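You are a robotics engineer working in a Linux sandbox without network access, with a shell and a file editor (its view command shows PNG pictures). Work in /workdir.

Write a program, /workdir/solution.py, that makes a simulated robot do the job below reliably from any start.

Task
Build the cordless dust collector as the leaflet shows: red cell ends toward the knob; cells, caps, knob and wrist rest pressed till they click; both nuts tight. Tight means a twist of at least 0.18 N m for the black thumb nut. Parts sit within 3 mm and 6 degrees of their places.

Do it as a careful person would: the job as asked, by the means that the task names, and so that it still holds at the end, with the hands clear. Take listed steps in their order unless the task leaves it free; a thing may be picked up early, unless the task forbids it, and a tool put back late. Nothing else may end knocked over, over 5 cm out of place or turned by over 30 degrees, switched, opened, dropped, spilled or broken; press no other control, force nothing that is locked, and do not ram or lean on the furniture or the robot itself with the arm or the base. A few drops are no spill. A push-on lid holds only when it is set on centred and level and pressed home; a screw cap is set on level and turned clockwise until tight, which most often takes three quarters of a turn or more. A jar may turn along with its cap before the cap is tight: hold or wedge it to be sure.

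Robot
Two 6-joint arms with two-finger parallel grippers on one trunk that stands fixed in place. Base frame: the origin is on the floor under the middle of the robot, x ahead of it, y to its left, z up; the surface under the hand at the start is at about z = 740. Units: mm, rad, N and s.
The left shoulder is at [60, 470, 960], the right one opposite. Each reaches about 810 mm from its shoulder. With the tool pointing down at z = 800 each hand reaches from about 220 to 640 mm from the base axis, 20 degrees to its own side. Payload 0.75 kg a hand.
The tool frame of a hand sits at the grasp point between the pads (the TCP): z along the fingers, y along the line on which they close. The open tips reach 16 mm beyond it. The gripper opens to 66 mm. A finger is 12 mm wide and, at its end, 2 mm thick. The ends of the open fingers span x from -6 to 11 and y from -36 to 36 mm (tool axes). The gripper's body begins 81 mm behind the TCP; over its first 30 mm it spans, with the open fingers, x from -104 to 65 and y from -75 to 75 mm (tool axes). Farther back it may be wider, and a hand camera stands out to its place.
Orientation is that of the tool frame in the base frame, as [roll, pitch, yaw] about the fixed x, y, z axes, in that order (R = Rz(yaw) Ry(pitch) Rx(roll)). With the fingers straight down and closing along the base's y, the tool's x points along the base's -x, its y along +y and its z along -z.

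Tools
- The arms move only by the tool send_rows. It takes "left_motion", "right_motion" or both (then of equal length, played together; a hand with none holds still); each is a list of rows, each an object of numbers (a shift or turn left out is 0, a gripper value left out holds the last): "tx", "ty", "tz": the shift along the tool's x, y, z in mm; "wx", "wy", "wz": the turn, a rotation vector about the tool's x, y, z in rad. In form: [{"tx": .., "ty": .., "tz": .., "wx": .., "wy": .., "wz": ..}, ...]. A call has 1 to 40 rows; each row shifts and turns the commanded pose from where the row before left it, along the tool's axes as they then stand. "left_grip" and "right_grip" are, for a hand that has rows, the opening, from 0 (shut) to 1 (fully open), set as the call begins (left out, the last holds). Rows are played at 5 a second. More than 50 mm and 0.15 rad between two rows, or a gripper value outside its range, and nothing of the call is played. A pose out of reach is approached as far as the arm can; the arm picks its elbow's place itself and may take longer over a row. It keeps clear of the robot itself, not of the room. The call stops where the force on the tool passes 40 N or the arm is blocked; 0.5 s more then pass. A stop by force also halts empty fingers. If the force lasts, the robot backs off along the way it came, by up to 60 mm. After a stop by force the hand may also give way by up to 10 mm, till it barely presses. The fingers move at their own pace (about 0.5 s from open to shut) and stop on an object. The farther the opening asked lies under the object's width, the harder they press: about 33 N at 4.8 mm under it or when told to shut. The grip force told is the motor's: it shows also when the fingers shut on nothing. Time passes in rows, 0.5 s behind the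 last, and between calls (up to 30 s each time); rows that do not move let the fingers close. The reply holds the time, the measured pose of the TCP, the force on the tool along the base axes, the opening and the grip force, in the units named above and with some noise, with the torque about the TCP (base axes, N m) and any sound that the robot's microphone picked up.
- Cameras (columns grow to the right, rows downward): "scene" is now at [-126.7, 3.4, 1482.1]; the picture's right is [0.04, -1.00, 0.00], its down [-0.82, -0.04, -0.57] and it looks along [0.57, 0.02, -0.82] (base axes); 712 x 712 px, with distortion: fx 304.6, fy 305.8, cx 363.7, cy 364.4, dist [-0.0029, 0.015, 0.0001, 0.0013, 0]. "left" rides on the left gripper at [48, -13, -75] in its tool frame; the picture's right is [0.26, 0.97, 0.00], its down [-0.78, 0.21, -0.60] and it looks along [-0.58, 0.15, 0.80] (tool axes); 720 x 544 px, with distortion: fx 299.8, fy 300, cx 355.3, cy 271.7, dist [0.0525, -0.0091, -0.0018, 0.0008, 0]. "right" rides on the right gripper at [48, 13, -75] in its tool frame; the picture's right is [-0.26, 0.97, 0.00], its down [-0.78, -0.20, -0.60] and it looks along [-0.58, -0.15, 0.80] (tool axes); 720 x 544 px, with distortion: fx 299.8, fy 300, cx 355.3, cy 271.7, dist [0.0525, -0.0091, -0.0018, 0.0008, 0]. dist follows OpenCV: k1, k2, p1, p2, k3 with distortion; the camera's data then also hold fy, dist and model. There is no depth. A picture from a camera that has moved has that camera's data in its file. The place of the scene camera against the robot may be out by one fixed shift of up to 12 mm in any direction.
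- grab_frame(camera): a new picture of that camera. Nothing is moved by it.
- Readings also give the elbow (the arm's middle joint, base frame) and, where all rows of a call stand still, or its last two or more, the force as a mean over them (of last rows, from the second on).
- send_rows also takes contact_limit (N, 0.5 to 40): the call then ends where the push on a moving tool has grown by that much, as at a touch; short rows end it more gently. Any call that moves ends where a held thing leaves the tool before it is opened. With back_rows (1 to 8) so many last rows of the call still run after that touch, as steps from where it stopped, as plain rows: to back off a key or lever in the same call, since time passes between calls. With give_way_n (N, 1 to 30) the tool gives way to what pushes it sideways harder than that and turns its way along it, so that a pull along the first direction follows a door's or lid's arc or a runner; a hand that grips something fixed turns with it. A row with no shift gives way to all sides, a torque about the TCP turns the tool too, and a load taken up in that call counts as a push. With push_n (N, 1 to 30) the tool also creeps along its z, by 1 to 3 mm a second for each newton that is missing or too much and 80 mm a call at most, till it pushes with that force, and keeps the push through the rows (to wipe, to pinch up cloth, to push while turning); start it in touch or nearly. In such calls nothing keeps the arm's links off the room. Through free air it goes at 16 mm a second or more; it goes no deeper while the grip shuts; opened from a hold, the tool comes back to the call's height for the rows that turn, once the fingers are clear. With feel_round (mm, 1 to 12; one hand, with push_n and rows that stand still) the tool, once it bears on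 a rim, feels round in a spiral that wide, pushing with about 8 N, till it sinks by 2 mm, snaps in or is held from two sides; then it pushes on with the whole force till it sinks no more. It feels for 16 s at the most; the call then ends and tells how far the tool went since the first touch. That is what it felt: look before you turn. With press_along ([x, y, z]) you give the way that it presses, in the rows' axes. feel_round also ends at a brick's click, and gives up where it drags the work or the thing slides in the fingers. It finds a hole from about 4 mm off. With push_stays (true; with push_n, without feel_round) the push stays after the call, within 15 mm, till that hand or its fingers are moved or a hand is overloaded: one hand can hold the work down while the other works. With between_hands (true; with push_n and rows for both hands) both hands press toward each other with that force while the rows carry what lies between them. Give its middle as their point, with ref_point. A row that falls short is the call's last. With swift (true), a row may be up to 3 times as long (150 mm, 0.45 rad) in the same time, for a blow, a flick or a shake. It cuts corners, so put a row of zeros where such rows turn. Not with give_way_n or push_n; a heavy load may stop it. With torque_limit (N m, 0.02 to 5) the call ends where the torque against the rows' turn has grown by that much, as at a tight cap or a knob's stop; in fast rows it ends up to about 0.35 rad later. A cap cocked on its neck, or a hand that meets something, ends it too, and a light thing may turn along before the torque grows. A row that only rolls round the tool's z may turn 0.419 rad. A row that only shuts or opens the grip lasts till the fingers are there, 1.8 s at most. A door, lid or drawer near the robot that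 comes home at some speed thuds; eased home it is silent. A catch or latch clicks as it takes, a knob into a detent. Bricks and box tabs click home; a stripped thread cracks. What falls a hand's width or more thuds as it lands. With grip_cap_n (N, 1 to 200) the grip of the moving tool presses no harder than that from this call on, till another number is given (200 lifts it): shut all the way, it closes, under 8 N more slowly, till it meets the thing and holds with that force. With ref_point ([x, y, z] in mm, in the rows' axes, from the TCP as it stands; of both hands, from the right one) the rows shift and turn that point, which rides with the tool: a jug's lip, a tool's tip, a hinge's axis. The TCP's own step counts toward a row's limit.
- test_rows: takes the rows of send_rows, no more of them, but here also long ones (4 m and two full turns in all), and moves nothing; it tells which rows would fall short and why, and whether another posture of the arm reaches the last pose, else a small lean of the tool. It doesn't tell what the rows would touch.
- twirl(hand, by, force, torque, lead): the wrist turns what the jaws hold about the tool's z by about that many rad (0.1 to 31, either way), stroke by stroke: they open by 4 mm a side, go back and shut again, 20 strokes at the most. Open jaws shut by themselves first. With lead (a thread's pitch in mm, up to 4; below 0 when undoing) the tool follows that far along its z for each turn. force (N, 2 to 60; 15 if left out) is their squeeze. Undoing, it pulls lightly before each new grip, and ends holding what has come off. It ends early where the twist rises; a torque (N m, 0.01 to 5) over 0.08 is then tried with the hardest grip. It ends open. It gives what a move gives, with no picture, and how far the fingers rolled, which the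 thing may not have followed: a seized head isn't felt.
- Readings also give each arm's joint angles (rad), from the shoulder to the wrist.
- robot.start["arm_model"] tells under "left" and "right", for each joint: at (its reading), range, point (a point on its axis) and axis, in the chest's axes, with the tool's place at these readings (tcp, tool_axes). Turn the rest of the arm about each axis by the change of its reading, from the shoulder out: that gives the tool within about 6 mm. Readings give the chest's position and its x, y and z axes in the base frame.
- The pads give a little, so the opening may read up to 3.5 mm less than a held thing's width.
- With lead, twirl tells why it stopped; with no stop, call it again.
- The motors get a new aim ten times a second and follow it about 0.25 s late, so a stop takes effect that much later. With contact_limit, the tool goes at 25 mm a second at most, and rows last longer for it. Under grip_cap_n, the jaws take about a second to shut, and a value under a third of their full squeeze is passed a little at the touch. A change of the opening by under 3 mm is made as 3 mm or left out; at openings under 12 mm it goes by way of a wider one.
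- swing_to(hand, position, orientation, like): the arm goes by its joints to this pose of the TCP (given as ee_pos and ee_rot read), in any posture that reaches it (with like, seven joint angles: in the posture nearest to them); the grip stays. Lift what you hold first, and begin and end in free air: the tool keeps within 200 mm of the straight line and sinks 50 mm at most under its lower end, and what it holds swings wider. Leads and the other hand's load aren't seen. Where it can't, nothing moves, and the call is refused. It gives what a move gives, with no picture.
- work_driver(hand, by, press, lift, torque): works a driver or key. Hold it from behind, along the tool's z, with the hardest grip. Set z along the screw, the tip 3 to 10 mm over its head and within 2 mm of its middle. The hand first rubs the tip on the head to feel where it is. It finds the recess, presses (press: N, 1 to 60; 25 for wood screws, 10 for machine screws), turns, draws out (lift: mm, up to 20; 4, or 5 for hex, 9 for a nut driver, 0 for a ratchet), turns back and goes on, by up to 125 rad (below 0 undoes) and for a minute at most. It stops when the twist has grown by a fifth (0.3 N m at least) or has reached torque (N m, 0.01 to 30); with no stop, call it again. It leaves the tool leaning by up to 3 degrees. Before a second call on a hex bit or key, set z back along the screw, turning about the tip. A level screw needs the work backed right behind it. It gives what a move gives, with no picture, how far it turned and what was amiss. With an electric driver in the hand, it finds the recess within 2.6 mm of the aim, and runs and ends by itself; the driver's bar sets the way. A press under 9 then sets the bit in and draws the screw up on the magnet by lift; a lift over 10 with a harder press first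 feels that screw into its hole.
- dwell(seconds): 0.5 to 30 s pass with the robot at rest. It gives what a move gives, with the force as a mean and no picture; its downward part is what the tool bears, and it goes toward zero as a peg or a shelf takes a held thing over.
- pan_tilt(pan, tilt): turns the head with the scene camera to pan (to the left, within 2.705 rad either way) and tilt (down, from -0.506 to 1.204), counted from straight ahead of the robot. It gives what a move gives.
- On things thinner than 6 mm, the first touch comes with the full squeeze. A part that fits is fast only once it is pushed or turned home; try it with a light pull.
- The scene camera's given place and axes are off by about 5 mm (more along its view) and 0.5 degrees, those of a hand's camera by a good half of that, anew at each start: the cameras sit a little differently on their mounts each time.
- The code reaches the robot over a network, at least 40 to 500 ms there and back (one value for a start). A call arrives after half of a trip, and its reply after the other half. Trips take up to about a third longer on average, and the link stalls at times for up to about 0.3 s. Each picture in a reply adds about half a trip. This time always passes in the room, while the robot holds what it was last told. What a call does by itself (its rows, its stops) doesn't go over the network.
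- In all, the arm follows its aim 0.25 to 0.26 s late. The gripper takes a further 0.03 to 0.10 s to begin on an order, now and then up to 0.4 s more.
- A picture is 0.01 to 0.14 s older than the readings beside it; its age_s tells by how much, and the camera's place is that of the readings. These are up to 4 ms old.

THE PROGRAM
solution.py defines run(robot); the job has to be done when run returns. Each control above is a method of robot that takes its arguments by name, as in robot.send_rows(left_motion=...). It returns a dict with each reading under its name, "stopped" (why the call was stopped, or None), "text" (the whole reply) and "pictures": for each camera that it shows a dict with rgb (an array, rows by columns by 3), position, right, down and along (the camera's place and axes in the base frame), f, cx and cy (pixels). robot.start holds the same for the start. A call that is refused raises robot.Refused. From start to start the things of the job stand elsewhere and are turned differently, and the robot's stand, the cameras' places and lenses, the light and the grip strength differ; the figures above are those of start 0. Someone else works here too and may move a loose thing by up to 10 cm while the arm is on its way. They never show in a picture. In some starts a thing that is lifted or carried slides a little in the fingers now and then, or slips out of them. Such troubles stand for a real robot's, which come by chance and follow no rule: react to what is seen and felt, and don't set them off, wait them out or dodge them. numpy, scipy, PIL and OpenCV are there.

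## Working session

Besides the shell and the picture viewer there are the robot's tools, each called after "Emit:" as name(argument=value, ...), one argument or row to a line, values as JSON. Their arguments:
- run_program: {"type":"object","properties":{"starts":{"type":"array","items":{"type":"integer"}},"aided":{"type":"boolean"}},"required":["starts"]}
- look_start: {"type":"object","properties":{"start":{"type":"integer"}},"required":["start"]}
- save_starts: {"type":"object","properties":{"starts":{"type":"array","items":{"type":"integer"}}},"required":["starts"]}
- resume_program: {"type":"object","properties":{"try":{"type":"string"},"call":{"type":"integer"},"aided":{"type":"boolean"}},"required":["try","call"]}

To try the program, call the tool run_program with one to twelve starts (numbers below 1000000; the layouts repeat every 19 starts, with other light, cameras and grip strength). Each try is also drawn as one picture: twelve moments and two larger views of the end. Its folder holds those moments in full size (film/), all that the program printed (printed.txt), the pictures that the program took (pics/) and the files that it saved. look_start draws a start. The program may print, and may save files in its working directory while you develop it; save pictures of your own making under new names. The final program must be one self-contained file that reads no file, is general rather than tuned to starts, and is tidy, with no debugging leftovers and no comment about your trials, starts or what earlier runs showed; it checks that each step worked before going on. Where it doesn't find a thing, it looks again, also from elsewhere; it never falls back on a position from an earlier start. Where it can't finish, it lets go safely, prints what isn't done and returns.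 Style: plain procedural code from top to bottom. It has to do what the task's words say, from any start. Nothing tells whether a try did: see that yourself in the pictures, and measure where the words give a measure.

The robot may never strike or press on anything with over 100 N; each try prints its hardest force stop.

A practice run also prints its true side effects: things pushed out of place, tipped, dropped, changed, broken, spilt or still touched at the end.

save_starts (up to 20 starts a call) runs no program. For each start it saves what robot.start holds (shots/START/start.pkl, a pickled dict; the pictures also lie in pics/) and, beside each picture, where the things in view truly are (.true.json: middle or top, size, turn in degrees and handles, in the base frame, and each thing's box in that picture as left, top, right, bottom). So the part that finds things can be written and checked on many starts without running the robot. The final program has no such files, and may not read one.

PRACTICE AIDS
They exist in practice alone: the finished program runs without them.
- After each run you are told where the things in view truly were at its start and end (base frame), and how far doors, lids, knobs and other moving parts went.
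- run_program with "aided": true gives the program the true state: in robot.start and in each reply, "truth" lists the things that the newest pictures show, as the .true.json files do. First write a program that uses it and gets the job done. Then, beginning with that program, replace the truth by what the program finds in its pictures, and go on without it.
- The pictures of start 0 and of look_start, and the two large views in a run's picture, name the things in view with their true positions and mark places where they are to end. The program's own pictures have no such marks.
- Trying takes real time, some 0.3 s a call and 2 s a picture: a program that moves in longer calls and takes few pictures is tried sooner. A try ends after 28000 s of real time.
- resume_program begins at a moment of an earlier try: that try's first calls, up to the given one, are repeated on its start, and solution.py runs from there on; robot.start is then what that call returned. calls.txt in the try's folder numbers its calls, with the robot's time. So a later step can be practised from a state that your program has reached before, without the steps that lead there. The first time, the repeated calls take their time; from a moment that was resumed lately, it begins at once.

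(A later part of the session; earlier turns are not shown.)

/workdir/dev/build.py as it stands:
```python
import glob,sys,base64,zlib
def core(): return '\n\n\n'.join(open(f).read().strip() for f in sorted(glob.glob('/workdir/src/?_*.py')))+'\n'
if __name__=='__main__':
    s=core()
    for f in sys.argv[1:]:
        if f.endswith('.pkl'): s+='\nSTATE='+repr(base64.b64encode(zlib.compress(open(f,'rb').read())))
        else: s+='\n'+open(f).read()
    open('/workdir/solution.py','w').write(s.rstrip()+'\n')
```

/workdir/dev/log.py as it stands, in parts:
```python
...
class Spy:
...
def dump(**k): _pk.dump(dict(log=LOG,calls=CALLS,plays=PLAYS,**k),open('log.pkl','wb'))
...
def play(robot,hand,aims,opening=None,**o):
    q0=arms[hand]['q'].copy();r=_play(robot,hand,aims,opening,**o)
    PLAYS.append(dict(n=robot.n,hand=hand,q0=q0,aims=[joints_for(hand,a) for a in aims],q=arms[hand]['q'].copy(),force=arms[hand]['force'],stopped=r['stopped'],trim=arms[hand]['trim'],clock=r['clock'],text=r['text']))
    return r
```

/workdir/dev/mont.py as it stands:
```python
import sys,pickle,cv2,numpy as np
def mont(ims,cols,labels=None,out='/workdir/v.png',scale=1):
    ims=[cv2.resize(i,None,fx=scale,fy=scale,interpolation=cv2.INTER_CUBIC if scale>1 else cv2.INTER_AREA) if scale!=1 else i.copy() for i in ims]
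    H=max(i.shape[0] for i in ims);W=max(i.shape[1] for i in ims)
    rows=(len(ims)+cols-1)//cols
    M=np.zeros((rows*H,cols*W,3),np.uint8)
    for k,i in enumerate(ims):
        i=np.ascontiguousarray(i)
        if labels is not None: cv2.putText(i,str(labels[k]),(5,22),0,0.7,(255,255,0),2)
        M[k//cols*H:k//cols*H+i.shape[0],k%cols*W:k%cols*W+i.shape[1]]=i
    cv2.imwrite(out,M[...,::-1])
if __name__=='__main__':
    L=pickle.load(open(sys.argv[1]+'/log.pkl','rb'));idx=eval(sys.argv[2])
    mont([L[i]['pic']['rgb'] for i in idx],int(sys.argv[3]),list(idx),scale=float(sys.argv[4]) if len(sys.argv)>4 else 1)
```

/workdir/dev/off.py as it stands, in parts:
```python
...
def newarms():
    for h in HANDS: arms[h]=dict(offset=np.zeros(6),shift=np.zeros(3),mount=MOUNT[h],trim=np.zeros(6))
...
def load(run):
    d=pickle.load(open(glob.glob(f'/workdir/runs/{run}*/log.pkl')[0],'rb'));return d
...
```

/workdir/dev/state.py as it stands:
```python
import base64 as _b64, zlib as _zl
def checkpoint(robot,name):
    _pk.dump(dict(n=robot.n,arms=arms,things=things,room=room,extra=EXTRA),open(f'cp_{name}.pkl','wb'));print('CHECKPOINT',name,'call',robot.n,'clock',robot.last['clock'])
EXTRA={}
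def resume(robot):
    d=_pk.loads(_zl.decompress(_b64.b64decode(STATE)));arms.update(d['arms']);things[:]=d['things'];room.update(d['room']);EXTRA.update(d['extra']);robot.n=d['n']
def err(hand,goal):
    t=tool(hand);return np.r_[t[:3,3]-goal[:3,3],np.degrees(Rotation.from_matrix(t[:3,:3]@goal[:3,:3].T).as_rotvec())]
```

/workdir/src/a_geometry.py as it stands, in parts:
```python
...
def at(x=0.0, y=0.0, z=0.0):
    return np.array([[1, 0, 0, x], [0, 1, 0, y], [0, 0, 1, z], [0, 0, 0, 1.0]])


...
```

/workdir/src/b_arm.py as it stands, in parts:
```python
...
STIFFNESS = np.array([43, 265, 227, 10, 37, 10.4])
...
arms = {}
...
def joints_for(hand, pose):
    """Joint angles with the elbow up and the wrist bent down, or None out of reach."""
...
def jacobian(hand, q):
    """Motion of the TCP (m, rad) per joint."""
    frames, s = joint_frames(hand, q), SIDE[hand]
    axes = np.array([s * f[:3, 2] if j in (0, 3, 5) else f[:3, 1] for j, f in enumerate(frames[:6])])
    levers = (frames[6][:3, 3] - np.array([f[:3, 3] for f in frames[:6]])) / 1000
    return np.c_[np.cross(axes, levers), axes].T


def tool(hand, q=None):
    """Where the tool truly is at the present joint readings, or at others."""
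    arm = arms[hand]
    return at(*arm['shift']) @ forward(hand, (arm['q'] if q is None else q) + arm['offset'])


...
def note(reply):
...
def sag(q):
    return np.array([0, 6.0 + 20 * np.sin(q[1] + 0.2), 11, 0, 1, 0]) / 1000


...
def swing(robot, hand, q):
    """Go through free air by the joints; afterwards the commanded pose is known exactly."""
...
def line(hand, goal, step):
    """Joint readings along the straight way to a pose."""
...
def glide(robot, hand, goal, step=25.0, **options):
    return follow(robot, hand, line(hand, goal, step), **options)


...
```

Emit:
resume_program(
  try="010_start0",
  call=36,
)

```text
start 0: the program ran to its end; ended at 160 s after 92 calls; force stops 0; side effects: dust rotor2 is still touched; picture: runs/012_start0/film.png
truly, at the start (base frame, mm): collector base middle [431.0, 62.0, 793.0], turned -88.0 degrees; fan rotor middle [539.0, -160.0, 753.0], turned -90.0 degrees; fan rotor middle [538.0, -248.0, 753.0], turned -90.0 degrees; fan rotor middle [538.0, -336.0, 753.0], turned -90.0 degrees; fan housing middle [543.0, 372.0, 780.0], turned -88.0 degrees; pleated filter middle [431.0, 368.0, 764.0], turned -88.0 degrees; collector grille middle [323.0, 365.0, 760.0], turned -88.0 degrees; rotor cap middle [464.0, -140.0, 751.0], turned -90.0 degrees; rotor cap middle [464.0, -183.0, 751.0], turned -90.0 degrees; rotor cap middle [464.0, -226.0, 751.0], turned -90.0 degrees; battery cell middle [392.0, -160.0, 757.0], turned -90.0 degrees; battery cell middle [392.0, -248.0, 757.0], turned -90.0 degrees; battery cell middle [459.0, -413.0, 749.0], turned 8.0 degrees; black thumb nut middle [366.0, -366.0, 751.0], turned -24.0 degrees; black thumb nut middle [463.0, -313.0, 751.0], turned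 -90.0 degrees; wrist rest middle [303.0, -247.0, 767.0], turned -90.0 degrees
truly, at the end (base frame, mm): collector base middle [431.0, 62.0, 793.0], turned -88.0 degrees; fan rotor middle [539.0, -160.0, 753.0], turned -90.0 degrees; fan rotor middle [538.0, -248.0, 753.0], turned -90.0 degrees; fan rotor middle [473.0, 10.0, 831.0], turned -29.0 degrees; fan housing middle [543.0, 372.0, 780.0], turned -88.0 degrees; pleated filter middle [431.0, 368.0, 764.0], turned -88.0 degrees; collector grille middle [323.0, 365.0, 760.0], turned -88.0 degrees; rotor cap middle [464.0, -140.0, 751.0], turned -90.0 degrees; rotor cap middle [463.0, -183.0, 751.0], turned -90.0 degrees; rotor cap middle [463.0, -227.0, 751.0], turned -90.0 degrees; battery cell middle [392.0, -160.0, 757.0], turned -90.0 degrees; battery cell middle [391.0, -248.0, 757.0], turned -90.0 degrees; battery cell middle [459.0, -413.0, 749.0], turned 8.0 degrees; black thumb nut middle [365.0, -366.0, 751.0], turned -24.0 degrees; black thumb nut middle [462.0, -313.0, 751.0], turned -90.0 degrees; wrist rest middle [303.0, -247.0, 767.0], turned -90.0 degrees
1.3  11.2 -19.1  -9.6  19.2   7.8] [ 2.  -1.7  1.1  1.1 13.9  3.2] [ 9.3 10.   0.4]
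wy-.002      [ -1.3  10.6 -17.2  -9.1  18.1   9.1] [ 2.1 -1.6  1.2  0.8 13.8  5.1] [ 9.1  9.4 -0.4]
wy-.002      [ -1.2  10.2 -16.4  -9.1  17.7   9.2] [ 2.2 -1.5  1.2  0.8 13.8  5.1] [ 0.  -0.1 -0.5]
wy-.002      [ -1.3  11.1 -18.2  -8.6  18.9   7.1] [ 2.1 -1.5  1.3  0.1 13.9  3.2] [ 0.7  0.3 -0.2]
wy-.002      [-0.7 10.7 -5.2 -3.9  4.8  8.6] [ 3.1 -0.7  4.5 -1.7 10.7  8.7] [11.6 11.3 -0.1]
wy-.002      [-0.4 10.  -3.1 -4.5  2.9 10.8] [ 3.2 -0.6  4.7 -0.9 10.6 10.6] [11.1 11.4 -0.4]
wy-.002      [-0.4 10.  -3.1 -4.5  2.9 10.8] [ 3.2 -0.6  4.7 -0.9 10.6 10.6] [11.8 11.5 -0.3]
swing        [-1.9  9.9 -0.2  0.6 -1.5  0.9] [ 3.2 -0.9  5.2 -3.1  6.8  4.9] [ 7.8  7.6 -0.5]
swing        [-1.1  8.8  1.2 -1.8 -3.3  3.6] [ 3.1 -0.9  5.1 -0.8  6.8  5.8] [ 7.1  7.1 -1.2]
swing        [-1.1  8.7  1.1 -1.9 -3.1  3.7] [ 3.  -0.9  5.  -0.8  6.8  5.8] [ 6.3  6.8 -1.8]
swingJ3      [-1.1 11.7  2.1 -0.3 -4.1  1.3] [ 4.1 -0.6  7.  -3.1  8.8  4.9] [12.7 13.5 -1.3]
swingJ3      [-0.7  9.8  9.5  0.2 -9.5  0.3] [ 4.8 -0.2  7.9 -3.1  8.8  4.9] [14.  15.5 -1. ]
swingJ3      [ -1.    9.8  12.9  -0.6 -10.9  -0.3] [ 5.8 -0.3  8.7 -3.2 10.8  5. ] [ 8.2  8.5 -2.3]
swingJ3      [-1.3  7.9 10.9  0.3  1.9 -1.7] [ 6.7  0.8  7.  -8.9 17.9  3.4] [ 3.3  2.4 -2.6]
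swingJ3      [-1.1  9.3  7.6 -0.2 -2.4 -0.2] [ 5.3  0.1  7.  -5.5 12.9  4.2] [ 9.3  8.  -1. ]
swingJ3      [-1.2  6.8 14.6  0.2 -2.  -2.1] [ 6.8  0.8  7.4 -7.9 16.9  3.4] [ 1.8  1.7 -2.1]
swingJ3      [-1.2  6.7 14.4  0.2 -1.8 -2.1] [ 6.8  0.8  7.3 -7.9 16.9  3.4] [ 2.   1.7 -2. ]
swingJ3      [-0.8  8.  18.7 -1.1 -6.2 -0.3] [ 7.9  0.8  9.2 -7.2 18.8  5.3] [12.5 12.4 -1.3]
swingJ5      [-0.8  8.  18.7 -1.1 -6.2 -0.3] [ 7.9  0.8  9.2 -7.2 18.8  5.3] [12.7 11.6 -0.6]
swingJ5      [-1.2  7.1 20.5 -1.  -1.  -0.7] [  9.1   1.3   9.1 -10.2  23.8   5.6] [ 3.3  2.5 -2.5]
swingJ5      [-1.1  7.3 19.4 -1.2 -0.2 -0.3] [  9.    1.3   8.9 -10.2  23.8   5.6] [ 3.   2.5 -2.1]
swingJ5      [-1.   6.6 19.7 -2.5 10.1 -0.2] [ 10.7   2.3   8.6 -14.6  32.8   5. ] [-5.5 -4.5 -3.6]
swingJ5      [-1.   6.5 15.4 -2.8 11.  -0.2] [  9.4   1.9   7.5 -12.9  29.9   4. ] [ 8.5  7.7 -0.9]
swingJ5      [-1.4  5.8 16.7 -1.4  8.9 -1.4] [  9.2   1.8   7.3 -12.9  27.9   3.9] [ 3.3  2.  -1.8]
swingJ5      [-1.   4.8 18.5 -2.6  9.7 -0.5] [  9.6   2.1   7.3 -12.9  29.9   4. ] [ 4.4  5.4 -1.4]
swingJ5      [-1.   4.7 18.3 -2.7  9.9 -0.4] [  9.6   2.1   7.2 -12.9  29.9   4. ] [ 4.1  4.9 -1.4]
```

```bash
cd /workdir && head -70 runs/012_start0/printed.txt
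```

```text
[ 79.2  93.9  77.   22.8 111.4 -56. ]
tiny         [-0.7  0.7 -1.4  2.1  1.8 -1.5] [ 0.1 -0.  -0.  -2.   0.  -0. ] [5.4 5.9 0. ]
tiny         [-0.6  0.4 -0.4  2.1  1.2 -1.5] [ 0.2  0.1  0.  -2.   0.  -0. ] [5.7 5.3 1.2]
tiny         [-0.7 -0.   0.4  2.2  0.8 -1.7] [ 0.2  0.   0.  -2.   0.  -0. ] [4.7 4.9 0.1]
tiny         [-0.5 -0.4  1.6  1.5 -0.4  0.5] [ 0.3  0.   0.1 -1.3 -0.1  1.9] [5.2 4.9 0.2]
tiny         [-0.5 -0.4  1.6  1.5 -0.4  0.5] [ 0.3  0.   0.1 -1.3 -0.1  1.9] [3.7 3.6 0. ]
0.01         [-0.6 -0.8  2.6  1.6 -1.   0.2] [ 0.4  0.   0.2 -1.3 -0.1  1.9] [ 3.8  3.6 -0.4]
0.01         [-0.5 -1.2  3.4  1.6 -1.4  0.2] [ 0.4  0.1  0.2 -1.3 -0.1  1.9] [4.4 3.8 0. ]
0.01         [-0.5 -1.1  3.5  1.7 -1.6  0.2] [ 0.5  0.1  0.2 -1.3 -0.1  1.9] [4.  4.7 0.9]
0.01         [-0.6 -1.5  4.4  1.7 -2.  -0.1] [ 0.6  0.1  0.2 -1.3 -0.1  1.9] [4.5 3.8 0. ]
0.01         [-0.6 -1.5  4.4  1.7 -2.  -0.1] [ 0.6  0.1  0.2 -1.3 -0.1  1.9] [ 2.9  3.8 -0.1]
tx+.3        [-0.9 -0.9  2.4  1.7 -0.7 -0. ] [ 0.4 -0.1  0.  -1.3 -0.1  1.9] [2.8 3.1 0. ]
tx+.3        [-0.7 -2.5  6.3  1.2 -5.7 -0.2] [ 0.3 -0.3  0.2  0.8 -2.1  1.8] [8.3 9.  0.3]
tx+.3        [-0.4 -0.6  2.5 -0.3 -2.2  1.3] [ 0.4 -0.3  0.3  0.7 -0.1  1.9] [7.8 8.  0.7]
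tx+.3        [-0.7 -0.3  7.5  1.1 -4.6 -0.7] [ 1.6  0.   1.7 -1.3  1.9  1.9] [8.8 9.4 0.9]
tx+.3        [-0.6 -2.6 17.9  0.8 -9.7 -1. ] [ 3.4  0.5  3.2 -1.9  4.9  2.9] [ 9.8 11.1 -0.4]
tx+.3        [ -0.6  -3.3  19.6   0.9 -10.7  -1.3] [ 3.5  0.5  3.2 -1.9  4.9  2.9] [ 6.5  7.5 -0.3]
tx+.3        [ -0.6  -3.3  19.6   0.9 -10.7  -1.3] [ 3.5  0.5  3.2 -1.9  4.9  2.9] [ 6.5  7.1 -0.8]
tx+.3        [-0.8 -1.  21.3  1.3 -9.8 -3.3] [ 5.   0.8  4.9 -4.3  8.9  2.2] [11.8 12.5 -0.8]
tx+.3        [ -0.4  -2.1  25.5   0.9 -13.3  -1.5] [ 5.4  0.9  5.4 -3.5  8.9  4. ] [11.8 11.5 -0.3]
tx+.3        [ -0.4  -2.9  27.1   0.9 -14.1  -1.7] [ 5.5  1.   5.4 -3.5  8.9  4. ] [10.8 11.9 -1.6]
tx+.3        [ -1.1  -1.9  24.9   2.9 -11.7  -2.9] [ 5.4  1.   5.3 -5.5  8.9  4. ] [ 8.5  8.  -1.1]
tx+.3        [ -1.2  -1.4  28.4   2.6 -13.7  -4.6] [ 6.5  1.   6.5 -5.9 10.9  3.2] [12.8 13.1 -1.6]
tx+.3        [ -1.1  -1.   27.6   2.5 -13.3  -4.4] [ 6.4  1.   6.5 -5.9 10.9  3.2] [11.1 11.5 -1. ]
tx+.3        [ -1.3  -3.4  37.9   4.5 -19.1  -8.9] [ 7.9  1.6  7.8 -7.6 12.   1.4] [12.4 14.2 -1.9]
tx-.3        [ -1.5  -3.7  38.9   4.6 -19.7  -9.2] [ 8.   1.5  7.8 -7.6 12.   1.4] [12.5 14.4 -1.4]
tx-.3        [ -1.6  -4.2  39.5   4.6 -19.8  -9.4] [ 8.   1.5  7.7 -7.6 12.   1.4] [13.4 12.8 -1.4]
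tx-.3        [ -1.6  -4.3  39.3   4.6 -19.5  -9.3] [ 8.   1.5  7.6 -7.6 12.   1.4] [ 7.3  6.2 -2.8]
tx-.3        [ -1.6  -4.4  39.2   4.6 -19.3  -9.3] [ 8.   1.5  7.5 -7.6 12.   1.4] [ 6.8  7.6 -1.8]
tx-.3        [ -1.8  -6.8  40.5   4.  -16.3  -8. ] [ 8.3  1.7  6.5 -8.3 13.9  2.4] [-4.4 -3.6 -2.6]
tx-.3        [ -1.9  -6.3  38.5   3.8 -14.8  -7.6] [ 8.1  1.6  6.3 -8.3 13.9  2.4] [-4.2 -3.9 -3.5]
tx-.3        [ -2.   -7.2  39.4   5.  -16.4  -8.4] [ 7.7  1.6  6.  -8.3 11.9  2.3] [-4.3 -2.5 -2. ]
tx-.3        [ -1.7  -6.4  36.9   3.5 -13.   -7. ] [ 7.7  1.6  5.8 -8.3 13.9  2.4] [-6.2 -5.4 -3. ]
tx-.3        [-1.8 -6.  28.8  3.8 -9.6 -7.7] [ 5.8  1.2  3.9 -7.  10.   0.4] [-6.6 -7.8 -2.2]
tx-.3        [ -2.   -7.1  30.2   4.5 -10.7  -8.2] [ 5.7  1.2  3.7 -7.   9.   0.3] [-6.9 -6.2 -2.5]
tx-.3        [-2.  -6.5 28.4  4.4 -9.5 -7.9] [ 5.5  1.1  3.5 -7.   9.   0.3] [-6.  -6.4 -2. ]
tx-.3        [-2.  -5.6 27.   4.3 -9.  -7.8] [ 5.5  1.1  3.7 -7.   9.   0.3] [-4.5 -5.8 -2.3]
tx-.3        [-1.5 -6.  11.5  1.9 -2.1 -6.1] [ 1.6  0.1 -0.5 -2.1  2.1 -2.7] [-9.2 -9.8 -1.7]
tx-.3        [-1.5 -5.3  9.7  1.8 -1.1 -5.8] [ 1.5  0.1 -0.6 -2.1  2.1 -2.7] [-3.8 -4.9  0.4]
tx+1         [-1.7 -5.8 10.9  2.5 -3.7 -7.4] [ 1.2 -0.1 -0.6 -1.5  0.1 -3.7] [4.4 3.7 0.1]
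tx+1         [ -2.   -7.7  25.5   3.7 -13.9  -8. ] [ 3.5  0.2  2.1 -2.4  2.  -0.9] [9.7 9.  0.1]
tx+1         [ -2.3  -5.8  33.1   4.4 -17.5  -9.4] [ 6.   0.6  5.1 -5.   7.   0.2] [11.  11.3 -1.2]
tx+1         [ -1.6  -6.9  36.2   2.6 -18.3  -6.5] [ 6.6  0.9  5.4 -4.3  8.9  2.2] [12.1 11.7 -1.6]
tx+1         [ -2.2  -6.1  46.9   3.6 -23.9  -8.7] [ 9.5  1.3  8.5 -6.9 13.9  3.3] [14.  14.6 -1.6]
tx+1         [ -2.  -12.2  60.8   4.8 -31.2 -11.6] [10.7  2.   8.7 -7.3 13.9  2.4] [14.2 15.6 -1.9]
tx-1         [ -2.5 -12.6  61.5   6.3 -29.4 -12.7] [11.   2.2  8.6 -9.3 14.9  2.4] [ 2.4  3.3 -2.4]
tx-1         [ -2.4 -14.4  60.2   5.9 -26.5 -11.8] [10.5  2.3  7.3 -9.3 14.9  2.4] [-4.9 -3.4 -3.2]
tx-1         [ -2.3 -13.9  48.3   5.7 -18.1 -13.1] [ 8.2  2.1  4.5 -8.7 12.1 -1.4] [-6.4 -5.9 -2.5]
tx-1         [ -2.4 -13.3  38.7   4.  -13.2 -11.7] [ 6.2  1.3  2.4 -6.1  9.1 -2.5] [-7.7 -7.4 -2.8]
tx-1         [ -2.2 -13.9  31.6   3.6 -10.3  -9.9] [ 4.2  0.9  0.3 -4.1  5.1 -2.6] [-8.5 -9.1 -2.1]
tx-1         [ -2.7 -13.6  26.1   4.7  -7.7 -11.7] [ 3.   0.5 -1.1 -3.9  2.2 -4.6] [ -9.7 -10.2  -0.8]
wy+.002      [ -2.2 -15.4  20.3   2.6  -7.   -8. ] [ 0.8 -0.1 -3.5  0.5 -2.9 -3.8] [-11.9 -12.    0. ]
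wy+.002      [ -2.6 -14.1  15.4   2.6  -3.2  -8.6] [ 0.3 -0.3 -4.1  0.1 -2.9 -4.7] [-12.4 -12.1  -0.5]
wy+.002      [-2.9 -8.6  5.3 -0.6  4.3  0.1] [ 0.5 -1.1 -3.8  0.7  0.9  1.9] [-12.4 -12.5   0.2]
wy+.002      [-2.1 -5.7 -1.  -3.6 10.8  3. ] [ 0.6 -0.9 -3.7  0.7  4.9  2. ] [-12.4 -12.9   0.8]
wy+.002      [-2.1 -4.9 -2.6 -3.7 11.5  3.2] [ 0.4 -0.9 -3.7  0.7  4.9  2. ] [-10.7 -12.7  -0.2]
wy+.002      [-2.  -4.5 -3.6 -3.8 12.2  3.5] [ 0.3 -0.9 -3.7  0.7  4.9  2. ] [-10.9 -11.8   0. ]
wy+.002      [ -2.2   0.4 -14.   -4.4  22.4   1. ] [ 0.4 -0.9 -3.8 -1.7  9.1 -1.6] [-12.4 -14.5  -0.8]
wy+.002      [ -2.2   1.1 -15.9  -4.5  23.4   1.3] [ 0.3 -1.  -3.8 -1.7  9.1 -1.6] [-13.2 -12.2  -0.9]
wy+.002      [ -2.1   1.5 -16.9  -4.6  24.1   1.6] [ 0.1 -1.  -3.9 -1.7  9.1 -1.6] [-11.2 -12.7  -1. ]
wy+.002      [ -1.9  10.  -35.6 -13.5  43.7   7.8] [ 1.  -1.8 -4.  -0.7 21.  -1.2] [-12.6 -13.1  -0.9]
wy-.002      [ -1.7  10.6 -34.7 -14.3  30.    7.7] [-0.8 -3.1 -3.4  6.3 11.  -1.5] [6.2 5.2 1.9]
wy-.002      [ -1.9  12.  -37.1 -13.   32.8   7.2] [-0.7 -2.9 -3.3  4.3 12.  -1.5] [ 0.3 -1.  -0.3]
wy-.002      [ -1.8  11.7 -36.  -13.   32.1   7.2] [-0.6 -2.8 -3.2  4.3 12.  -1.5] [0.6 0.5 0.6]
wy-.002      [ -1.3  11.2 -19.1  -9.6  19.2   7.8] [ 2.  -1.7  1.1  1.1 13.9  3.2] [ 9.3 10.   0.4]
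wy-.002      [ -1.3  10.6 -17.2  -9.1  18.1   9.1] [ 2.1 -1.6  1.2  0.8 13.8  5.1] [ 9.1  9.4 -0.4]
wy-.002      [ -1.2  10.2 -16.4  -9.1  17.7   9.2] [ 2.2 -1.5  1.2  0.8 13.8  5.1] [ 0.  -0.1 -0.5]
wy-.002      [ -1.3  11.1 -18.2  -8.6  18.9   7.1] [ 2.1 -1.5  1.3  0.1 13.9  3.2] [ 0.7  0.3 -0.2]
wy-.002      [-0.7 10.7 -5.2 -3.9  4.8  8.6] [ 3.1 -0.7  4.5 -1.7 10.7  8.7] [11.6 11.3 -0.1]
wy-.002      [-0.4 10.  -3.1 -4.5  2.9 10.8] [ 3.2 -0.6  4.7 -0.9 10.6 10.6] [11.1 11.4 -0.4]
```

```bash
cd /workdir && cat > dev/x6.py <<'EOF'
def run(robot):
    robot=Spy(robot);resume(robot);hand='right';arm=arms[hand];np.set_printoptions(precision=1)
    D=[]
    try:
        glide(robot,hand,at(z=25)@tool(hand));swing(robot,hand,arm['q']);note(robot.dwell(seconds=2));q0=arm['q'].copy()
        v=np.r_[arm['aim'][:3,3].round(),Rotation.from_matrix(arm['aim'][:3,:3]).as_euler('xyz').round(2)]
        def P(v):
            p=at(*v[:3]);p[:3,:3]=Rotation.from_euler('xyz',v[3:]).as_matrix();return p
        note(robot.swing_to(hand=hand,position=v[:3].tolist(),orientation=v[3:].tolist(),like=np.insert(q0,2,0).tolist()));arm['aim']=P(v);print(v*[1,1,1,100,100,100])
        note(robot.dwell(seconds=2))
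        for axis,step in ((0,.1),(2,.1),(4,.001),(5,.001)):
            for k in list(range(0,-17,-1))+list(range(-15,17))+list(range(15,-1,-1)):
                w=v.copy();w[axis]+=k*step
                r=play(robot,hand,[P(w)]*5);D.append((axis,k,w,arm['q'].copy(),{a:b for a,b in r.items() if a!='pictures'}))
        print(r['text'])
    finally: dump(D=D)
EOF
python3 dev/build.py dev/log.py dev/state.py runs/010_start0/cp_hover.pkl dev/x6.py
```

```text
(no output)
```

Emit:
resume_program(
  try="010_start0",
  call=36,
)

```text
start 0: the program ran to its end; ended at 509 s after 265 calls; force stops 0; side effects: dust rotor2 is still touched; picture: runs/013_start0/film.png
truly, at the start (base frame, mm): collector base middle [431.0, 62.0, 793.0], turned -88.0 degrees; fan rotor middle [539.0, -160.0, 753.0], turned -90.0 degrees; fan rotor middle [538.0, -248.0, 753.0], turned -90.0 degrees; fan rotor middle [538.0, -336.0, 753.0], turned -90.0 degrees; fan housing middle [543.0, 372.0, 780.0], turned -88.0 degrees; pleated filter middle [431.0, 368.0, 764.0], turned -88.0 degrees; collector grille middle [323.0, 365.0, 760.0], turned -88.0 degrees; rotor cap middle [464.0, -140.0, 751.0], turned -90.0 degrees; rotor cap middle [464.0, -183.0, 751.0], turned -90.0 degrees; rotor cap middle [464.0, -226.0, 751.0], turned -90.0 degrees; battery cell middle [392.0, -160.0, 757.0], turned -90.0 degrees; battery cell middle [392.0, -248.0, 757.0], turned -90.0 degrees; battery cell middle [459.0, -413.0, 749.0], turned 8.0 degrees; black thumb nut middle [366.0, -366.0, 751.0], turned -24.0 degrees; black thumb nut middle [463.0, -313.0, 751.0], turned -90.0 degrees; wrist rest middle [303.0, -247.0, 767.0], turned -90.0 degrees
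truly, at the end (base frame, mm): collector base middle [431.0, 62.0, 793.0], turned -88.0 degrees; fan rotor middle [539.0, -160.0, 753.0], turned -90.0 degrees; fan rotor middle [538.0, -248.0, 753.0], turned -90.0 degrees; fan rotor middle [477.0, 14.0, 841.0], turned -30.0 degrees; fan housing middle [543.0, 372.0, 780.0], turned -88.0 degrees; pleated filter middle [431.0, 368.0, 764.0], turned -88.0 degrees; collector grille middle [323.0, 365.0, 760.0], turned -88.0 degrees; rotor cap middle [464.0, -140.0, 751.0], turned -90.0 degrees; rotor cap middle [463.0, -183.0, 751.0], turned -90.0 degrees; rotor cap middle [463.0, -227.0, 751.0], turned -90.0 degrees; battery cell middle [392.0, -160.0, 757.0], turned -90.0 degrees; battery cell middle [391.0, -248.0, 757.0], turned -90.0 degrees; battery cell middle [459.0, -413.0, 749.0], turned 8.0 degrees; black thumb nut middle [365.0, -366.0, 751.0], turned -24.0 degrees; black thumb nut middle [462.0, -313.0, 751.0], turned -90.0 degrees; wrist rest middle [303.0, -247.0, 767.0], turned -90.0 degrees
[ 481.   15.  880.  312.   41. -186.]
clock: 509.1
left_ee_pos: [313.6, 593.8, 1056.9]
left_ee_rot: [-3.14, 0.002, -1.096]
left_wrist_force: [0.1, -0.8, 0.0]
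left_mean force: [0.4, -0.04, 0.08]
left_ft_torque: [0.0, 0.01, 0.01]
left_opening: 66.0
left_finger_force: 0.0
left_joint angles: [-0.454, -0.255, 0.0, 1.855, 0.0, 1.539, 1.592]
left_elbow: [44.0, 462.1, 1265.2]
right_ee_pos: [478.3, 11.1, 862.5]
right_ee_rot: [3.105, 0.379, -1.861]
right_wrist_force: [3.6, 3.6, 0.7]
right_mean force: [3.25, 3.86, 0.58]
right_ft_torque: [-0.11, 0.05, 0.01]
right_opening: 23.9
right_finger_force: 33.2
right_joint angles: [0.791, 0.939, 0.0, 0.77, 0.23, 1.122, -0.567]
right_elbow: [254.9, -273.1, 1089.0]
right joints allow a turn about the tool's z of: [3.491, -2.443]
chest position: [0.1, -0.1, 960.0]
chest axes: [[1.0, 0.0, 0.0], [0.0, 1.0, 0.0], [0.0, 0.0, 1.0]]
head pan, tilt: [0.044, 0.969]
```

```bash
cd /workdir && cat > dev/t25.py <<'EOF'
from off import *
d=load('013');newarms();np.set_printoptions(precision=1)
for axis,k,w,q,r in d['D']:
    qj=np.delete(r['right_joint angles'],2)
    p=at(*w[:3]);p[:3,:3]=Rotation.from_euler('xyz',w[3:]).as_matrix();qc=joints_for('right',p)
    tau=jacobian('right',qj).T@np.r_[r['right_mean force'],r['right_ft_torque']]
    e=(qj+tau/STIFFNESS-sag(qj)-qc)*1000
    if axis in(0,4): print(axis,f'{k:3d}',np.array(r['right_mean force']),((qj-qc)*1000).round(),e.round(),np.array(r['right_ee_rot'])*1000)
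EOF
cd dev && python3 t25.py | cut -c1-150
```

```text
0   0 [4.6 4.1 0.1] [-1. 20. 17. -2. -6. -0.] [-11.  -7.  -0.   0. -37.   2.] [ 3107.   382. -1866.]
0  -1 [4.1 4.  0.2] [-1. 20. 16. -2. -6. -0.] [ -7.  -6.  -1.   2. -34.  -1.] [ 3107.   382. -1866.]
0  -2 [3.8 3.9 0. ] [ 0. 21. 16. -2. -6. -0.] [ -3.  -5.   0.   5. -32.  -2.] [ 3107.   382. -1866.]
0  -3 [ 3.7  3.5 -0.1] [ 0. 21. 15. -2. -7. -0.] [ -8.  -4.  -0.  -2. -32.  -1.] [ 3107.   382. -1866.]
0  -4 [3.3 3.2 0.1] [-0. 21. 15. -2. -7. -0.] [ -6.  -4.  -1.   4. -30.   1.] [ 3107.   382. -1866.]
0  -5 [ 6.8  7.1 -0.3] [-0. 22. 16. -2. -8. -1.] [ -8.  -5.  -5.  10. -59.   2.] [ 3107.   384. -1866.]
0  -6 [ 5.9  5.6 -0.5] [-0. 22. 15. -3. -8. -1.] [-12.  -4.  -4.  -3. -51.  -2.] [ 3106.   382. -1866.]
0  -7 [ 5.2  5.1 -0.7] [-0. 23. 16. -3. -8. -1.] [ -8.  -3.  -1.  -3. -46.  -2.] [ 3106.   382. -1866.]
0  -8 [ 5.   4.6 -0.6] [-1. 23. 15. -3. -7. -1.] [-12.  -2.  -2.  -3. -43.   1.] [ 3106.   382. -1866.]
0  -9 [ 4.6  4.3 -0.6] [-1. 22. 14. -3. -7. -1.] [-10.  -3.  -2.  -5. -39.  -4.] [ 3106.   382. -1866.]
0 -10 [ 1.7  1.  -0.6] [-1. 22. 14. -3. -6. -1.] [-10.  -2.   2.  -9. -17.  -3.] [ 3108.   382. -1866.]
0 -11 [ 1.1  0.6 -1. ] [-1. 22. 13. -3. -6. -1.] [ -7.   0.   2.  -9. -13.  -0.] [ 3108.   382. -1866.]
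0 -12 [ 1.1  0.6 -0.8] [-1. 23. 12. -3. -6. -1.] [ -7.  -0.   1.  -7. -14.  -5.] [ 3108.   382. -1866.]
0 -13 [9.1 8.8 0.4] [-1. 23. 13. -3. -8. -1.] [-17.  -6. -10.  -1. -71.  -0.] [ 3108.   382. -1866.]
0 -14 [ 7.   7.  -0.2] [-1. 24. 13. -3. -8. -1.] [-11.  -4.  -7.   4. -59.  -4.] [ 3108.   382. -1866.]
0 -15 [ 6.7  6.2 -0.2] [-1. 24. 13. -3. -7. -1.] [-15.  -3.  -7.  -7. -54.  -3.] [ 3108.   382. -1866.]
0 -16 [ 5.9  6.1 -0.4] [-2. 25. 12. -3. -7. -1.] [ -9.  -2.  -7.   0. -49.   0.] [ 3108.   382. -1866.]
0 -15 [ 5.4  5.3 -0.4] [-1. 24. 15. -3. -7. -1.] [ -9.  -2.  -3.  -2. -45.  -3.] [ 3108.   382. -1866.]
0 -14 [ 2.8  3.  -0.9] [-1. 23. 15. -3. -6. -1.] [ -4.  -1.   2.  -1. -25.   1.] [ 3107.   380. -1866.]
0 -13 [ 4.1  4.2 -0.6] [-1. 22. 16. -3. -6. -1.] [ -6.  -3.   0.  -0. -36.  -1.] [ 3107.   380. -1866.]
0 -12 [ 3.8  3.5 -0.5] [-1. 22. 17. -3. -7. -1.] [ -9.  -3.   2.  -6. -33.  -2.] [ 3107.   380. -1866.]
0 -11 [5.5 5.6 0. ] [-1. 21. 18. -3. -7. -1.] [ -8.  -5.  -1.   4. -46.   0.] [ 3107.   380. -1866.]
0 -10 [-3.5 -3.2 -1. ] [-1. 21. 19. -3. -7. -1.] [ 7.  1. 14. -5. 15. -1.] [ 3107.   380. -1866.]
0  -9 [-3.6 -3.6 -1.2] [-1. 21. 19. -3. -8. -1.] [  3.   1.  15. -10.  16.   0.] [ 3107.   380. -1866.]
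0  -8 [-3.1 -3.  -0.9] [-1. 20. 20. -3. -8. -1.] [  3.  -1.  15. -10.  11.  -0.] [ 3107.   382. -1866.]
0  -7 [-2.9 -3.1 -1.1] [-0. 20. 19. -3. -8. -1.] [  1.  -0.  14. -12.  15.   4.] [ 3107.   380. -1866.]
0  -6 [-1.4 -1.2 -0.7] [-0. 19. 20. -3. -8. -1.] [ 3. -2. 12. -3.  2.  1.] [ 3107.   380. -1866.]
0  -5 [-0.6 -1.  -0.5] [-0. 19. 21. -3. -8. -1.] [-4. -4. 12. -8. -3.  2.] [ 3107.   380. -1866.]
0  -4 [-2.2 -2.3 -0.5] [-0. 18. 22. -3. -9. -0.] [ 2. -3. 15. -7.  8.  2.] [ 3107.   380. -1866.]
0  -3 [-2.  -1.9 -0.5] [ 0. 18. 22. -3. -9. -0.] [ 6. -4. 15. -4.  5. -4.] [ 3107.   382. -1866.]
0  -2 [-1.5 -1.7 -0.5] [  0.  18.  22.  -3. -10.  -0.] [ 1. -4. 15. -5.  4.  1.] [ 3107.   382. -1866.]
0  -1 [-1.3 -1.3 -0.2] [  0.  17.  23.  -3. -10.  -0.] [ 2. -6. 14. -5. -0.  1.] [ 3108.   382. -1866.]
0   0 [-1.3 -1.2 -0.2] [  0.  17.  24.  -3. -10.  -0.] [ 3. -6. 15.  0. -1.  2.] [ 3108.   382. -1866.]
0   1 [-1.3 -1.3 -0.2] [  1.  16.  25.  -3. -11.  -0.] [ 3. -6. 16. -6. -1. -2.] [ 3108.   382. -1866.]
0   2 [-6.2 -6.2 -1.1] [ 1. 16. 25. -3. -9. -0.] [  9.  -3.  25. -14.  34.  -2.] [ 3107.   382. -1866.]
0   3 [-5.8 -6.2 -1. ] [  1.  15.  24.  -3. -10.  -0.] [  5.  -4.  23. -14.  32.  -0.] [ 3107.   382. -1866.]
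0   4 [-3.9 -3.9 -0.2] [  1.  15.  25.  -3. -10.  -0.] [ 7. -6. 20. -3. 19.  3.] [ 3108.   382. -1864.]
0   5 [2.2 2.7 0.2] [  1.  15.  26.  -3. -10.  -0.] [  2. -11.  12.   6. -26.   6.] [ 3108.   382. -1866.]
0   6 [2.4 3.  0.5] [  1.  14.  27.  -3. -11.  -0.] [  3. -12.  12.  11. -30.   5.] [ 3108.   382. -1866.]
0   7 [2.4 2.7 0.4] [  1.  14.  28.  -3. -11.  -0.] [  1. -12.  13.   5. -28.   2.] [ 3108.   382. -1866.]
0   8 [1.9 2.1 0.5] [  1.  13.  28.  -3. -12.  -0.] [  0. -13.  14.   3. -25.   2.] [ 3108.   382. -1866.]
0   9 [1.7 2.2 0.3] [  2.  13.  31.  -3. -12.  -0.] [  4. -13.  17.   8. -25.   3.] [ 3108.   382. -1866.]
0  10 [1.4 2.1 0.1] [  2.  12.  32.  -3. -15.  -0.] [  6. -13.  19.   9. -26.   4.] [ 3108.   382. -1866.]
0  11 [ 0.   0.9 -0.3] [  2.  12.  33.  -3. -15.   0.] [  8. -12.  22.  11. -20.   5.] [ 3108.   382. -1866.]
0  12 [-0.4 -0.1 -0.4] [  2.  12.  34.  -3. -13.  -2.] [  5. -11.  24.   2.  -8.   1.] [ 3108.   382. -1866.]
0  13 [0.8 1.3 0.1] [  2.  11.  35.  -3. -16.  -2.] [  5. -13.  22.   3. -22.   3.] [ 3108.   382. -1866.]
0  14 [0.6 1.1 0.2] [  2.  11.  35.  -3. -16.  -2.] [  7. -14.  23.   7. -21.  -2.] [ 3108.   382. -1866.]
0  15 [-8.5 -7.7 -1. ] [  2.  10.  34.  -3. -11.  -2.] [22. -8. 36. -5. 47. -5.] [ 3107.   380. -1866.]
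0  16 [-9.1 -9.1 -1.3] [  2.  10.  33.  -3. -11.  -2.] [15. -7. 37. -8. 53.  2.] [ 3107.   382. -1866.]
0  15 [-8.5 -8.2 -1.2] [  2.  10.  32.  -3. -11.  -2.] [ 17.  -7.  35. -10.  48.  -3.] [ 3107.   382. -1864.]
0  14 [-4.  -3.8  0.1] [  1.  11.  29.  -3. -10.  -2.] [  8. -11.  24.  -2.  20.   2.] [ 3108.   382. -1864.]
0  13 [-2.9 -2.7  0. ] [  1.  11.  29.  -3. -10.  -2.] [  7. -11.  22.  -8.  13.  -3.] [ 3108.   382. -1864.]
0  12 [-2.6 -2.4  0.2] [ 1. 12. 28. -3. -9. -2.] [  7. -11.  21.   3.  11.  -1.] [ 3108.   384. -1864.]
0  11 [-2.4 -2.4  0.2] [ 1. 12. 27. -3. -9. -2.] [  5. -11.  19.   2.   9.   2.] [ 3108.   384. -1864.]
0  10 [-2.  -2.2  0.4] [ 1. 12. 26. -3. -9. -2.] [  2. -11.  18.  -3.   8.   2.] [ 3108.   384. -1864.]
0   9 [-1.8 -1.9 -0. ] [  1.  13.  25.  -3. -10.  -2.] [  3. -10.  17.  -2.   5.  -2.] [ 3108.   384. -1864.]
0   8 [-2.  -2.   0.4] [  0.  13.  23.  -3. -10.  -2.] [  4. -10.  15.  -1.   5.  -1.] [ 3108.   384. -1864.]
0   7 [-1.5 -1.4 -0.1] [ 0. 15. 23. -3. -9. -2.] [ 3. -8. 14. -1.  2.  1.] [ 3108.   384. -1864.]
0   6 [-8.1 -8.3 -0.3] [ 0. 15. 15. -5.  3. -2.] [ 11.  -4.  15. -12.  60.  -8.] [ 3109.   380. -1862.]
0   5 [-11.7 -12.2  -0.2] [ 0. 16. 12. -5.  4. -2.] [ 14.  -2.  17. -15.  87.  -8.] [ 3109.   380. -1862.]
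0   4 [-10.8 -11.1  -0.5] [-0. 16. 11. -5.  4. -2.] [ 14.  -2.  16. -14.  82.  -8.] [ 3109.   380. -1862.]
0   3 [-5.2 -5.8 -0. ] [-0. 16.  8. -5.  4. -0.] [  3.  -5.   5. -14.  41.  -4.] [ 3109.   380. -1862.]
0   2 [-5.  -5.4 -0. ] [ 1. 19.  7. -5.  5. -0.] [  7.  -3.   4. -11.  40.  -8.] [ 3109.   380. -1862.]
0   1 [-4.5 -4.8  0. ] [ 1. 19.  7. -5.  5. -0.] [ 6. -3.  2. -7. 36. -5.] [ 3109.   380. -1862.]
0   0 [3.3 2.7 1.2] [ 0. 20.  6. -5.  6. -0.] [ -9.  -9. -11.  -6. -16.  -5.] [ 3109.   380. -1862.]
4   0 [ 0.5  0.4 -0.3] [ 0. 24.  4. -7.  8.  3.] [ -1.  -0.  -7. -12.   3.  -1.] [ 3107.   377. -1865.]
4  -1 [-6.9 -7.2 -1. ] [ 0. 23.  6. -6.  7.  2.] [  8.   4.   6. -20.  56.  -2.] [ 3105.   375. -1866.]
4  -2 [-2.3 -2.5  0.4] [ 0. 22.  8. -5.  5.  1.] [  1.  -2.   0. -10.  23.   4.] [ 3105.   375. -1866.]
4  -3 [-2.2 -2.1  0.3] [-0. 21. 10. -4.  3.  0.] [ 5. -2.  2. -6. 20. -2.] [ 3105.   375. -1866.]
4  -4 [-1.8 -2.1  0.3] [-0. 20. 12. -4.  1. -0.] [-0. -4.  4. -7. 16.  1.] [ 3105.   377. -1866.]
4  -5 [4.  3.8 0.7] [-0. 19. 14. -3. -2. -1.] [ -7.  -9.  -3.  -2. -30.  -4.] [ 3107.   379. -1866.]
4  -6 [2.1 2.  0.7] [-1. 18. 16. -2. -4. -2.] [ -4.  -9.   1.   4. -21.  -3.] [ 3107.   379. -1866.]
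4  -7 [-11.4 -11.9  -0.7] [-1. 17.  4. -3. 11. -2.] [ 13.  -0.  10. -18.  93. -12.] [ 3107.   374. -1862.]
4  -8 [-11.4 -12.1  -0.6] [-1. 16.  7. -3.  9. -3.] [ 11.  -1.  12. -19.  91. -11.] [ 3107.   374. -1862.]
4  -9 [-12.8 -12.9  -0.8] [-1. 16.  6. -2.  9. -4.] [ 17.  -0.  13. -12.  99. -10.] [ 3107.   374. -1861.]
4 -10 [-11.6 -11.8  -0.4] [-1. 17.  6. -1.  7. -5.] [ 15.  -1.  11. -12.  90. -10.] [ 3107.   374. -1861.]
4 -11 [-10.7 -10.9  -0.3] [-1. 16.  8. -0.  5. -5.] [ 14.  -2.  12.  -9.  82. -12.] [ 3107.   375. -1860.]
4 -12 [-6.6 -6.9  0.7] [-1. 15.  9.  0.  3. -6.] [  8.  -7.   7.  -5.  53. -15.] [ 3107.   375. -1860.]
4 -13 [0.3 0.3 1.6] [-2. 14. 11.  1. -3. -7.] [ -1. -14.  -2.   9.  -5.  -8.] [ 3109.   377. -1863.]
4 -14 [0.8 0.9 1.1] [-2. 15. 13.  2. -5. -7.] [ -1. -12.  -0.   6. -11. -10.] [ 3109.   377. -1863.]
4 -15 [0.7 0.7 1.5] [-2. 14. 17.  3. -7. -8.] [ -2. -13.   3.  12. -12.  -8.] [ 3108.   375. -1862.]
4 -16 [-11.9 -12.7  -0.8] [-2. 16.  7. -5. 10. -5.] [ 10.  -0.  13. -23.  97. -15.] [ 3108.   363. -1859.]
4 -15 [-12.1 -12.9  -0.6] [-2. 17.  5. -5. 11. -4.] [  9.   0.  11. -28. 100. -10.] [ 3108.   363. -1859.]
4 -14 [-11.2 -11.8  -0.3] [-2. 20.  0. -6. 13. -3.] [ 10.   2.   5. -22.  95. -14.] [ 3110.   363. -1859.]
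4 -13 [2.5 1.6 1.4] [-2. 21. -2. -6. 10.  0.] [-11.  -7. -17. -23.  -5. -14.] [ 3110.   370. -1862.]
4 -12 [5.5 5.1 1.7] [-1. 22. -2. -1.  5.  1.] [-13.  -8. -22.   3. -32.   5.] [ 3107.   376. -1866.]
4 -11 [4.8 5.1 1.9] [-1. 23. -2. -1.  7.  2.] [ -6.  -8. -22.  11. -29.   6.] [ 3107.   376. -1866.]
4 -10 [4.1 4.7 1.3] [-1. 24. -4. -2.  9.  2.] [ -3.  -5. -23.  12. -24.   7.] [ 3106.   374. -1866.]
4  -9 [5.7 5.8 1.3] [-1. 25. -6. -3. 11.  3.] [ -8.  -5. -27.   7. -30.   7.] [ 3106.   374. -1866.]
4  -8 [5.8 6.2 1.6] [-1. 26. -6. -4. 11.  4.] [ -4.  -5. -28.   7. -32.   3.] [ 3106.   374. -1866.]
4  -7 [5.2 5.4 1.1] [-1. 27. -8. -4. 13.  5.] [ -6.  -2. -27.   1. -23.   5.] [ 3106.   374. -1866.]
4  -6 [4.6 4.9 1.3] [ -1.  28. -10.  -5.  15.   5.] [ -5.  -1. -29.   4. -20.   9.] [ 3105.   372. -1866.]
4  -5 [4.5 4.8 0.9] [-0. 29. -3. -6.  6.  4.] [ -5.   1. -21.   4. -26.  10.] [ 3107.   374. -1868.]
4  -4 [8.8 9.3 0.4] [-0. 30.  0. -7.  5.  5.] [ -9.   0. -24.   8. -59.  11.] [ 3107.   374. -1869.]
4  -3 [11.2 11.3 -0.5] [-0. 31.  9. -7.  2.  5.] [-15.   2. -17.  -3. -77.  12.] [ 3103.   368. -1871.]
4  -2 [10.5 10.5 -0.6] [ 0. 32.  7. -8.  4.  6.] [-15.   4. -17.  -8. -69.   9.] [ 3103.   368. -1871.]
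4  -1 [ 9.8  9.9 -0.7] [ 0. 31.  6. -9.  6.  7.] [-14.   3. -18.  -7. -63.  10.] [ 3103.   368. -1871.]
4   0 [ 4.4  4.7 -1.6] [  0.  32.   4. -10.   8.   8.] [ -4.   9. -11. -10. -26.  12.] [ 3103.   368. -1871.]
4   1 [ 4.1  4.1 -1.5] [  1.  33.   2. -11.   9.   8.] [ -6.  10. -13. -14. -21.  10.] [ 3103.   368. -1871.]
4   2 [-2.5 -2.5 -1.7] [  1.  34.  -0. -11.  12.   9.] [  2.  14.  -6. -22.  29.  12.] [ 3103.   366. -1871.]
4   3 [ 0.7  0.8 -1.4] [  1.  35.  -2. -12.  14.  10.] [ -1.  13. -12. -13.  10.  19.] [ 3103.   366. -1871.]
4   4 [ 4.4  4.8 -0.9] [ 1. 35.  2. -8.  4. 11.] [ -2.  11. -14.  -3. -26.  18.] [ 3103.   375. -1873.]
4   5 [11.2 11.4 -0.6] [ 1. 35. -0. -9.  6. 11.] [-15.   7. -26.  -1. -72.  22.] [ 3102.   375. -1873.]
4   6 [11.4 12.  -0.6] [ 1. 36.  3. -9.  3. 11.] [-11.   7. -24.   7. -79.  20.] [ 3103.   375. -1873.]
4   7 [10.6 11.  -1.1] [  1.  37.   1. -10.   5.  12.] [-12.  10. -24.  -2. -70.  20.] [ 3103.   375. -1873.]
4   8 [ 9.6 10.5 -1. ] [ 2. 36. -1. -1.  7.  2.] [ -7.   9. -25.  12. -64.  11.] [ 3098.   381. -1868.]
4   9 [10.2 10.9 -0.7] [ 2. 37. -1. -2.  9.  2.] [ -8.   9. -26.  11. -66.  11.] [ 3098.   381. -1868.]
4  10 [ 3.6  4.  -1.3] [ 2. 38. -3. -3. 10.  3.] [ -0.  15. -18.   0. -16.   7.] [ 3098.   381. -1868.]
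4  11 [ 2.8  3.  -1.5] [ 2. 39. -5. -3. 12.  4.] [ -3.  16. -18.  -8. -10.  11.] [ 3098.   381. -1868.]
4  12 [12.9 13.6 -1.6] [ 2. 38.  7. -2.  0.  2.] [-12.  10. -20.   7. -90.   8.] [ 3098.   384. -1868.]
4  13 [12.3 12.8 -1.5] [ 2. 39.  5. -3.  2.  2.] [-14.  11. -22.   6. -84.  12.] [ 3098.   384. -1868.]
4  14 [11.2 11.8 -1.5] [ 3. 39.  3. -4.  2.  3.] [-10.  13. -22.   9. -77.  12.] [ 3098.   384. -1869.]
4  15 [12.  12.7 -1.6] [ 2. 38.  2. -5.  4.  4.] [-11.  11. -24.   6. -84.  10.] [ 3098.   384. -1869.]
4  16 [11.6 12.3 -2.5] [ 2. 39.  9. -5.  1.  5.] [-11.  14. -16.   2. -85.  10.] [ 3098.   381. -1869.]
4  15 [ 9.4 10.1 -2.5] [ 2. 37. 11. -5. -1.  2.] [ -8.  13. -11.   4. -69.  10.] [ 3098.   381. -1869.]
4  14 [ 9.3 10.2 -2.2] [ 2. 36. 15. -4. -3.  1.] [ -6.  12.  -7.   4. -70.   6.] [ 3098.   381. -1869.]
4  13 [ 1.4  2.6 -2.6] [ 1. 34. 17. -1. -5.  0.] [  7.  14.   7.   3. -18.  10.] [ 3098.   382. -1869.]
4  12 [ 1.7  2.2 -2.4] [ 1. 33. 17. -0. -7. -0.] [  1.  13.   6.  -3. -20.   7.] [ 3098.   382. -1869.]
4  11 [ 6.2  6.9 -1.7] [ 1. 32. 19.  1. -9. -1.] [ -3.   8.   1.   5. -53.   4.] [ 3098.   384. -1869.]
4  10 [ 7.1  7.5 -1.7] [  1.  31.  23.   1. -11.  -2.] [ -7.   7.   4.   2. -60.   3.] [ 3098.   384. -1869.]
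4   9 [ 5.1  5.5 -1.9] [  1.  28.  25.   2. -12.  -3.] [ -4.   5.   9.   4. -48.   3.] [ 3100.   384. -1869.]
4   8 [-6.9 -6.7 -2.2] [ 1. 27. 15.  1.  5. -3.] [ 14.  12.  16.  -8.  54. -10.] [ 3096.   379. -1866.]
4   7 [-8.2 -8.6 -1.9] [ 0. 26.  8.  2.  7. -4.] [ 10.  11.  11. -18.  66. -12.] [ 3098.   382. -1864.]
4   6 [-5.5 -5.2 -1.2] [ 0. 25. 10.  3.  5. -5.] [13.  7.  8. -1. 44. -9.] [ 3100.   384. -1864.]
4   5 [-4.5 -4.7 -1.1] [ 0. 24. 12.  3.  3. -6.] [  6.   5.   9.  -6.  37. -10.] [ 3100.   384. -1864.]
4   4 [-4.  -4.1 -0.8] [-0. 23. 12.  4.  1. -6.] [ 6.  3.  8. -1. 31. -9.] [ 3100.   384. -1864.]
4   3 [-2.1 -2.2 -1.3] [-0. 23. 14.  5. -1. -7.] [  5.   3.   8.  -1.  16. -17.] [ 3100.   384. -1864.]
4   2 [-1.6 -2.3 -0.9] [-0. 22. 16.  6. -3. -8.] [ -2.   0.   9.  -7.  11. -17.] [ 3100.   385. -1864.]
4   1 [-7.2 -7.8 -1.3] [-0. 21.  9. -3.  7. -7.] [  5.   3.  10. -18.  61. -10.] [ 3105.   379. -1859.]
4   0 [-6.3 -6.6 -0.8] [-1. 20. 11. -2.  6. -7.] [  8.   1.  10. -11.  51. -15.] [ 3105.   379. -1859.]
```

```bash
cd /workdir && cat > dev/t25.py <<'EOF'
from off import *
d=load('013');newarms()
Q=[];C=[];F=[];T=[]
for axis,k,w,q,r in d['D']:
    qj=np.delete(r['right_joint angles'],2)
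    p=at(*w[:3]);p[:3,:3]=Rotation.from_euler('xyz',w[3:]).as_matrix();C.append(joints_for('right',p));Q.append(qj);F.append(r['right_mean force']);T.append(r['right_ft_torque'])
Q=np.array(Q)*1000;C=np.array(C)*1000;F=np.array(F);T=np.array(T)
H=130;im=np.full((H*7,1400,3),255,np.uint8);x=np.arange(len(Q))*1400/len(Q)
for j in range(7):
    if j<6:
        a,b=Q[:,j]-sag(Q[0]/1000)[j]*1000,C[:,j];m=(max(a.max(),b.max())+min(a.min(),b.min()))/2;s=(H-6)/max(np.ptp(np.r_[a,b]),30)
        for g in np.arange(np.floor(m/10)*10-50,m+50,10):
            y=int(H*j+H/2-(g-m)*s)
            if H*j<y<H*j+H: cv2.line(im,(0,y),(1400,y),(225,225,225))
    else: a,b=F[:,0],F[:,2];m=0;s=4
    for v,c in((a,(0,0,255)),(b,(255,0,0))): cv2.polylines(im,[np.c_[x,H*j+H/2-(v-m)*s].astype(np.int32)],False,c,1,cv2.LINE_AA)
    cv2.line(im,(0,H*j),(1400,H*j),(0,0,0));cv2.putText(im,f'J{j+1}' if j<6 else 'F',(3,H*j+14),0,.5,(0,0,0))
cv2.imwrite('../v.png',im)
EOF
cd dev && python3 t25.py
```

```text
(no output)
```

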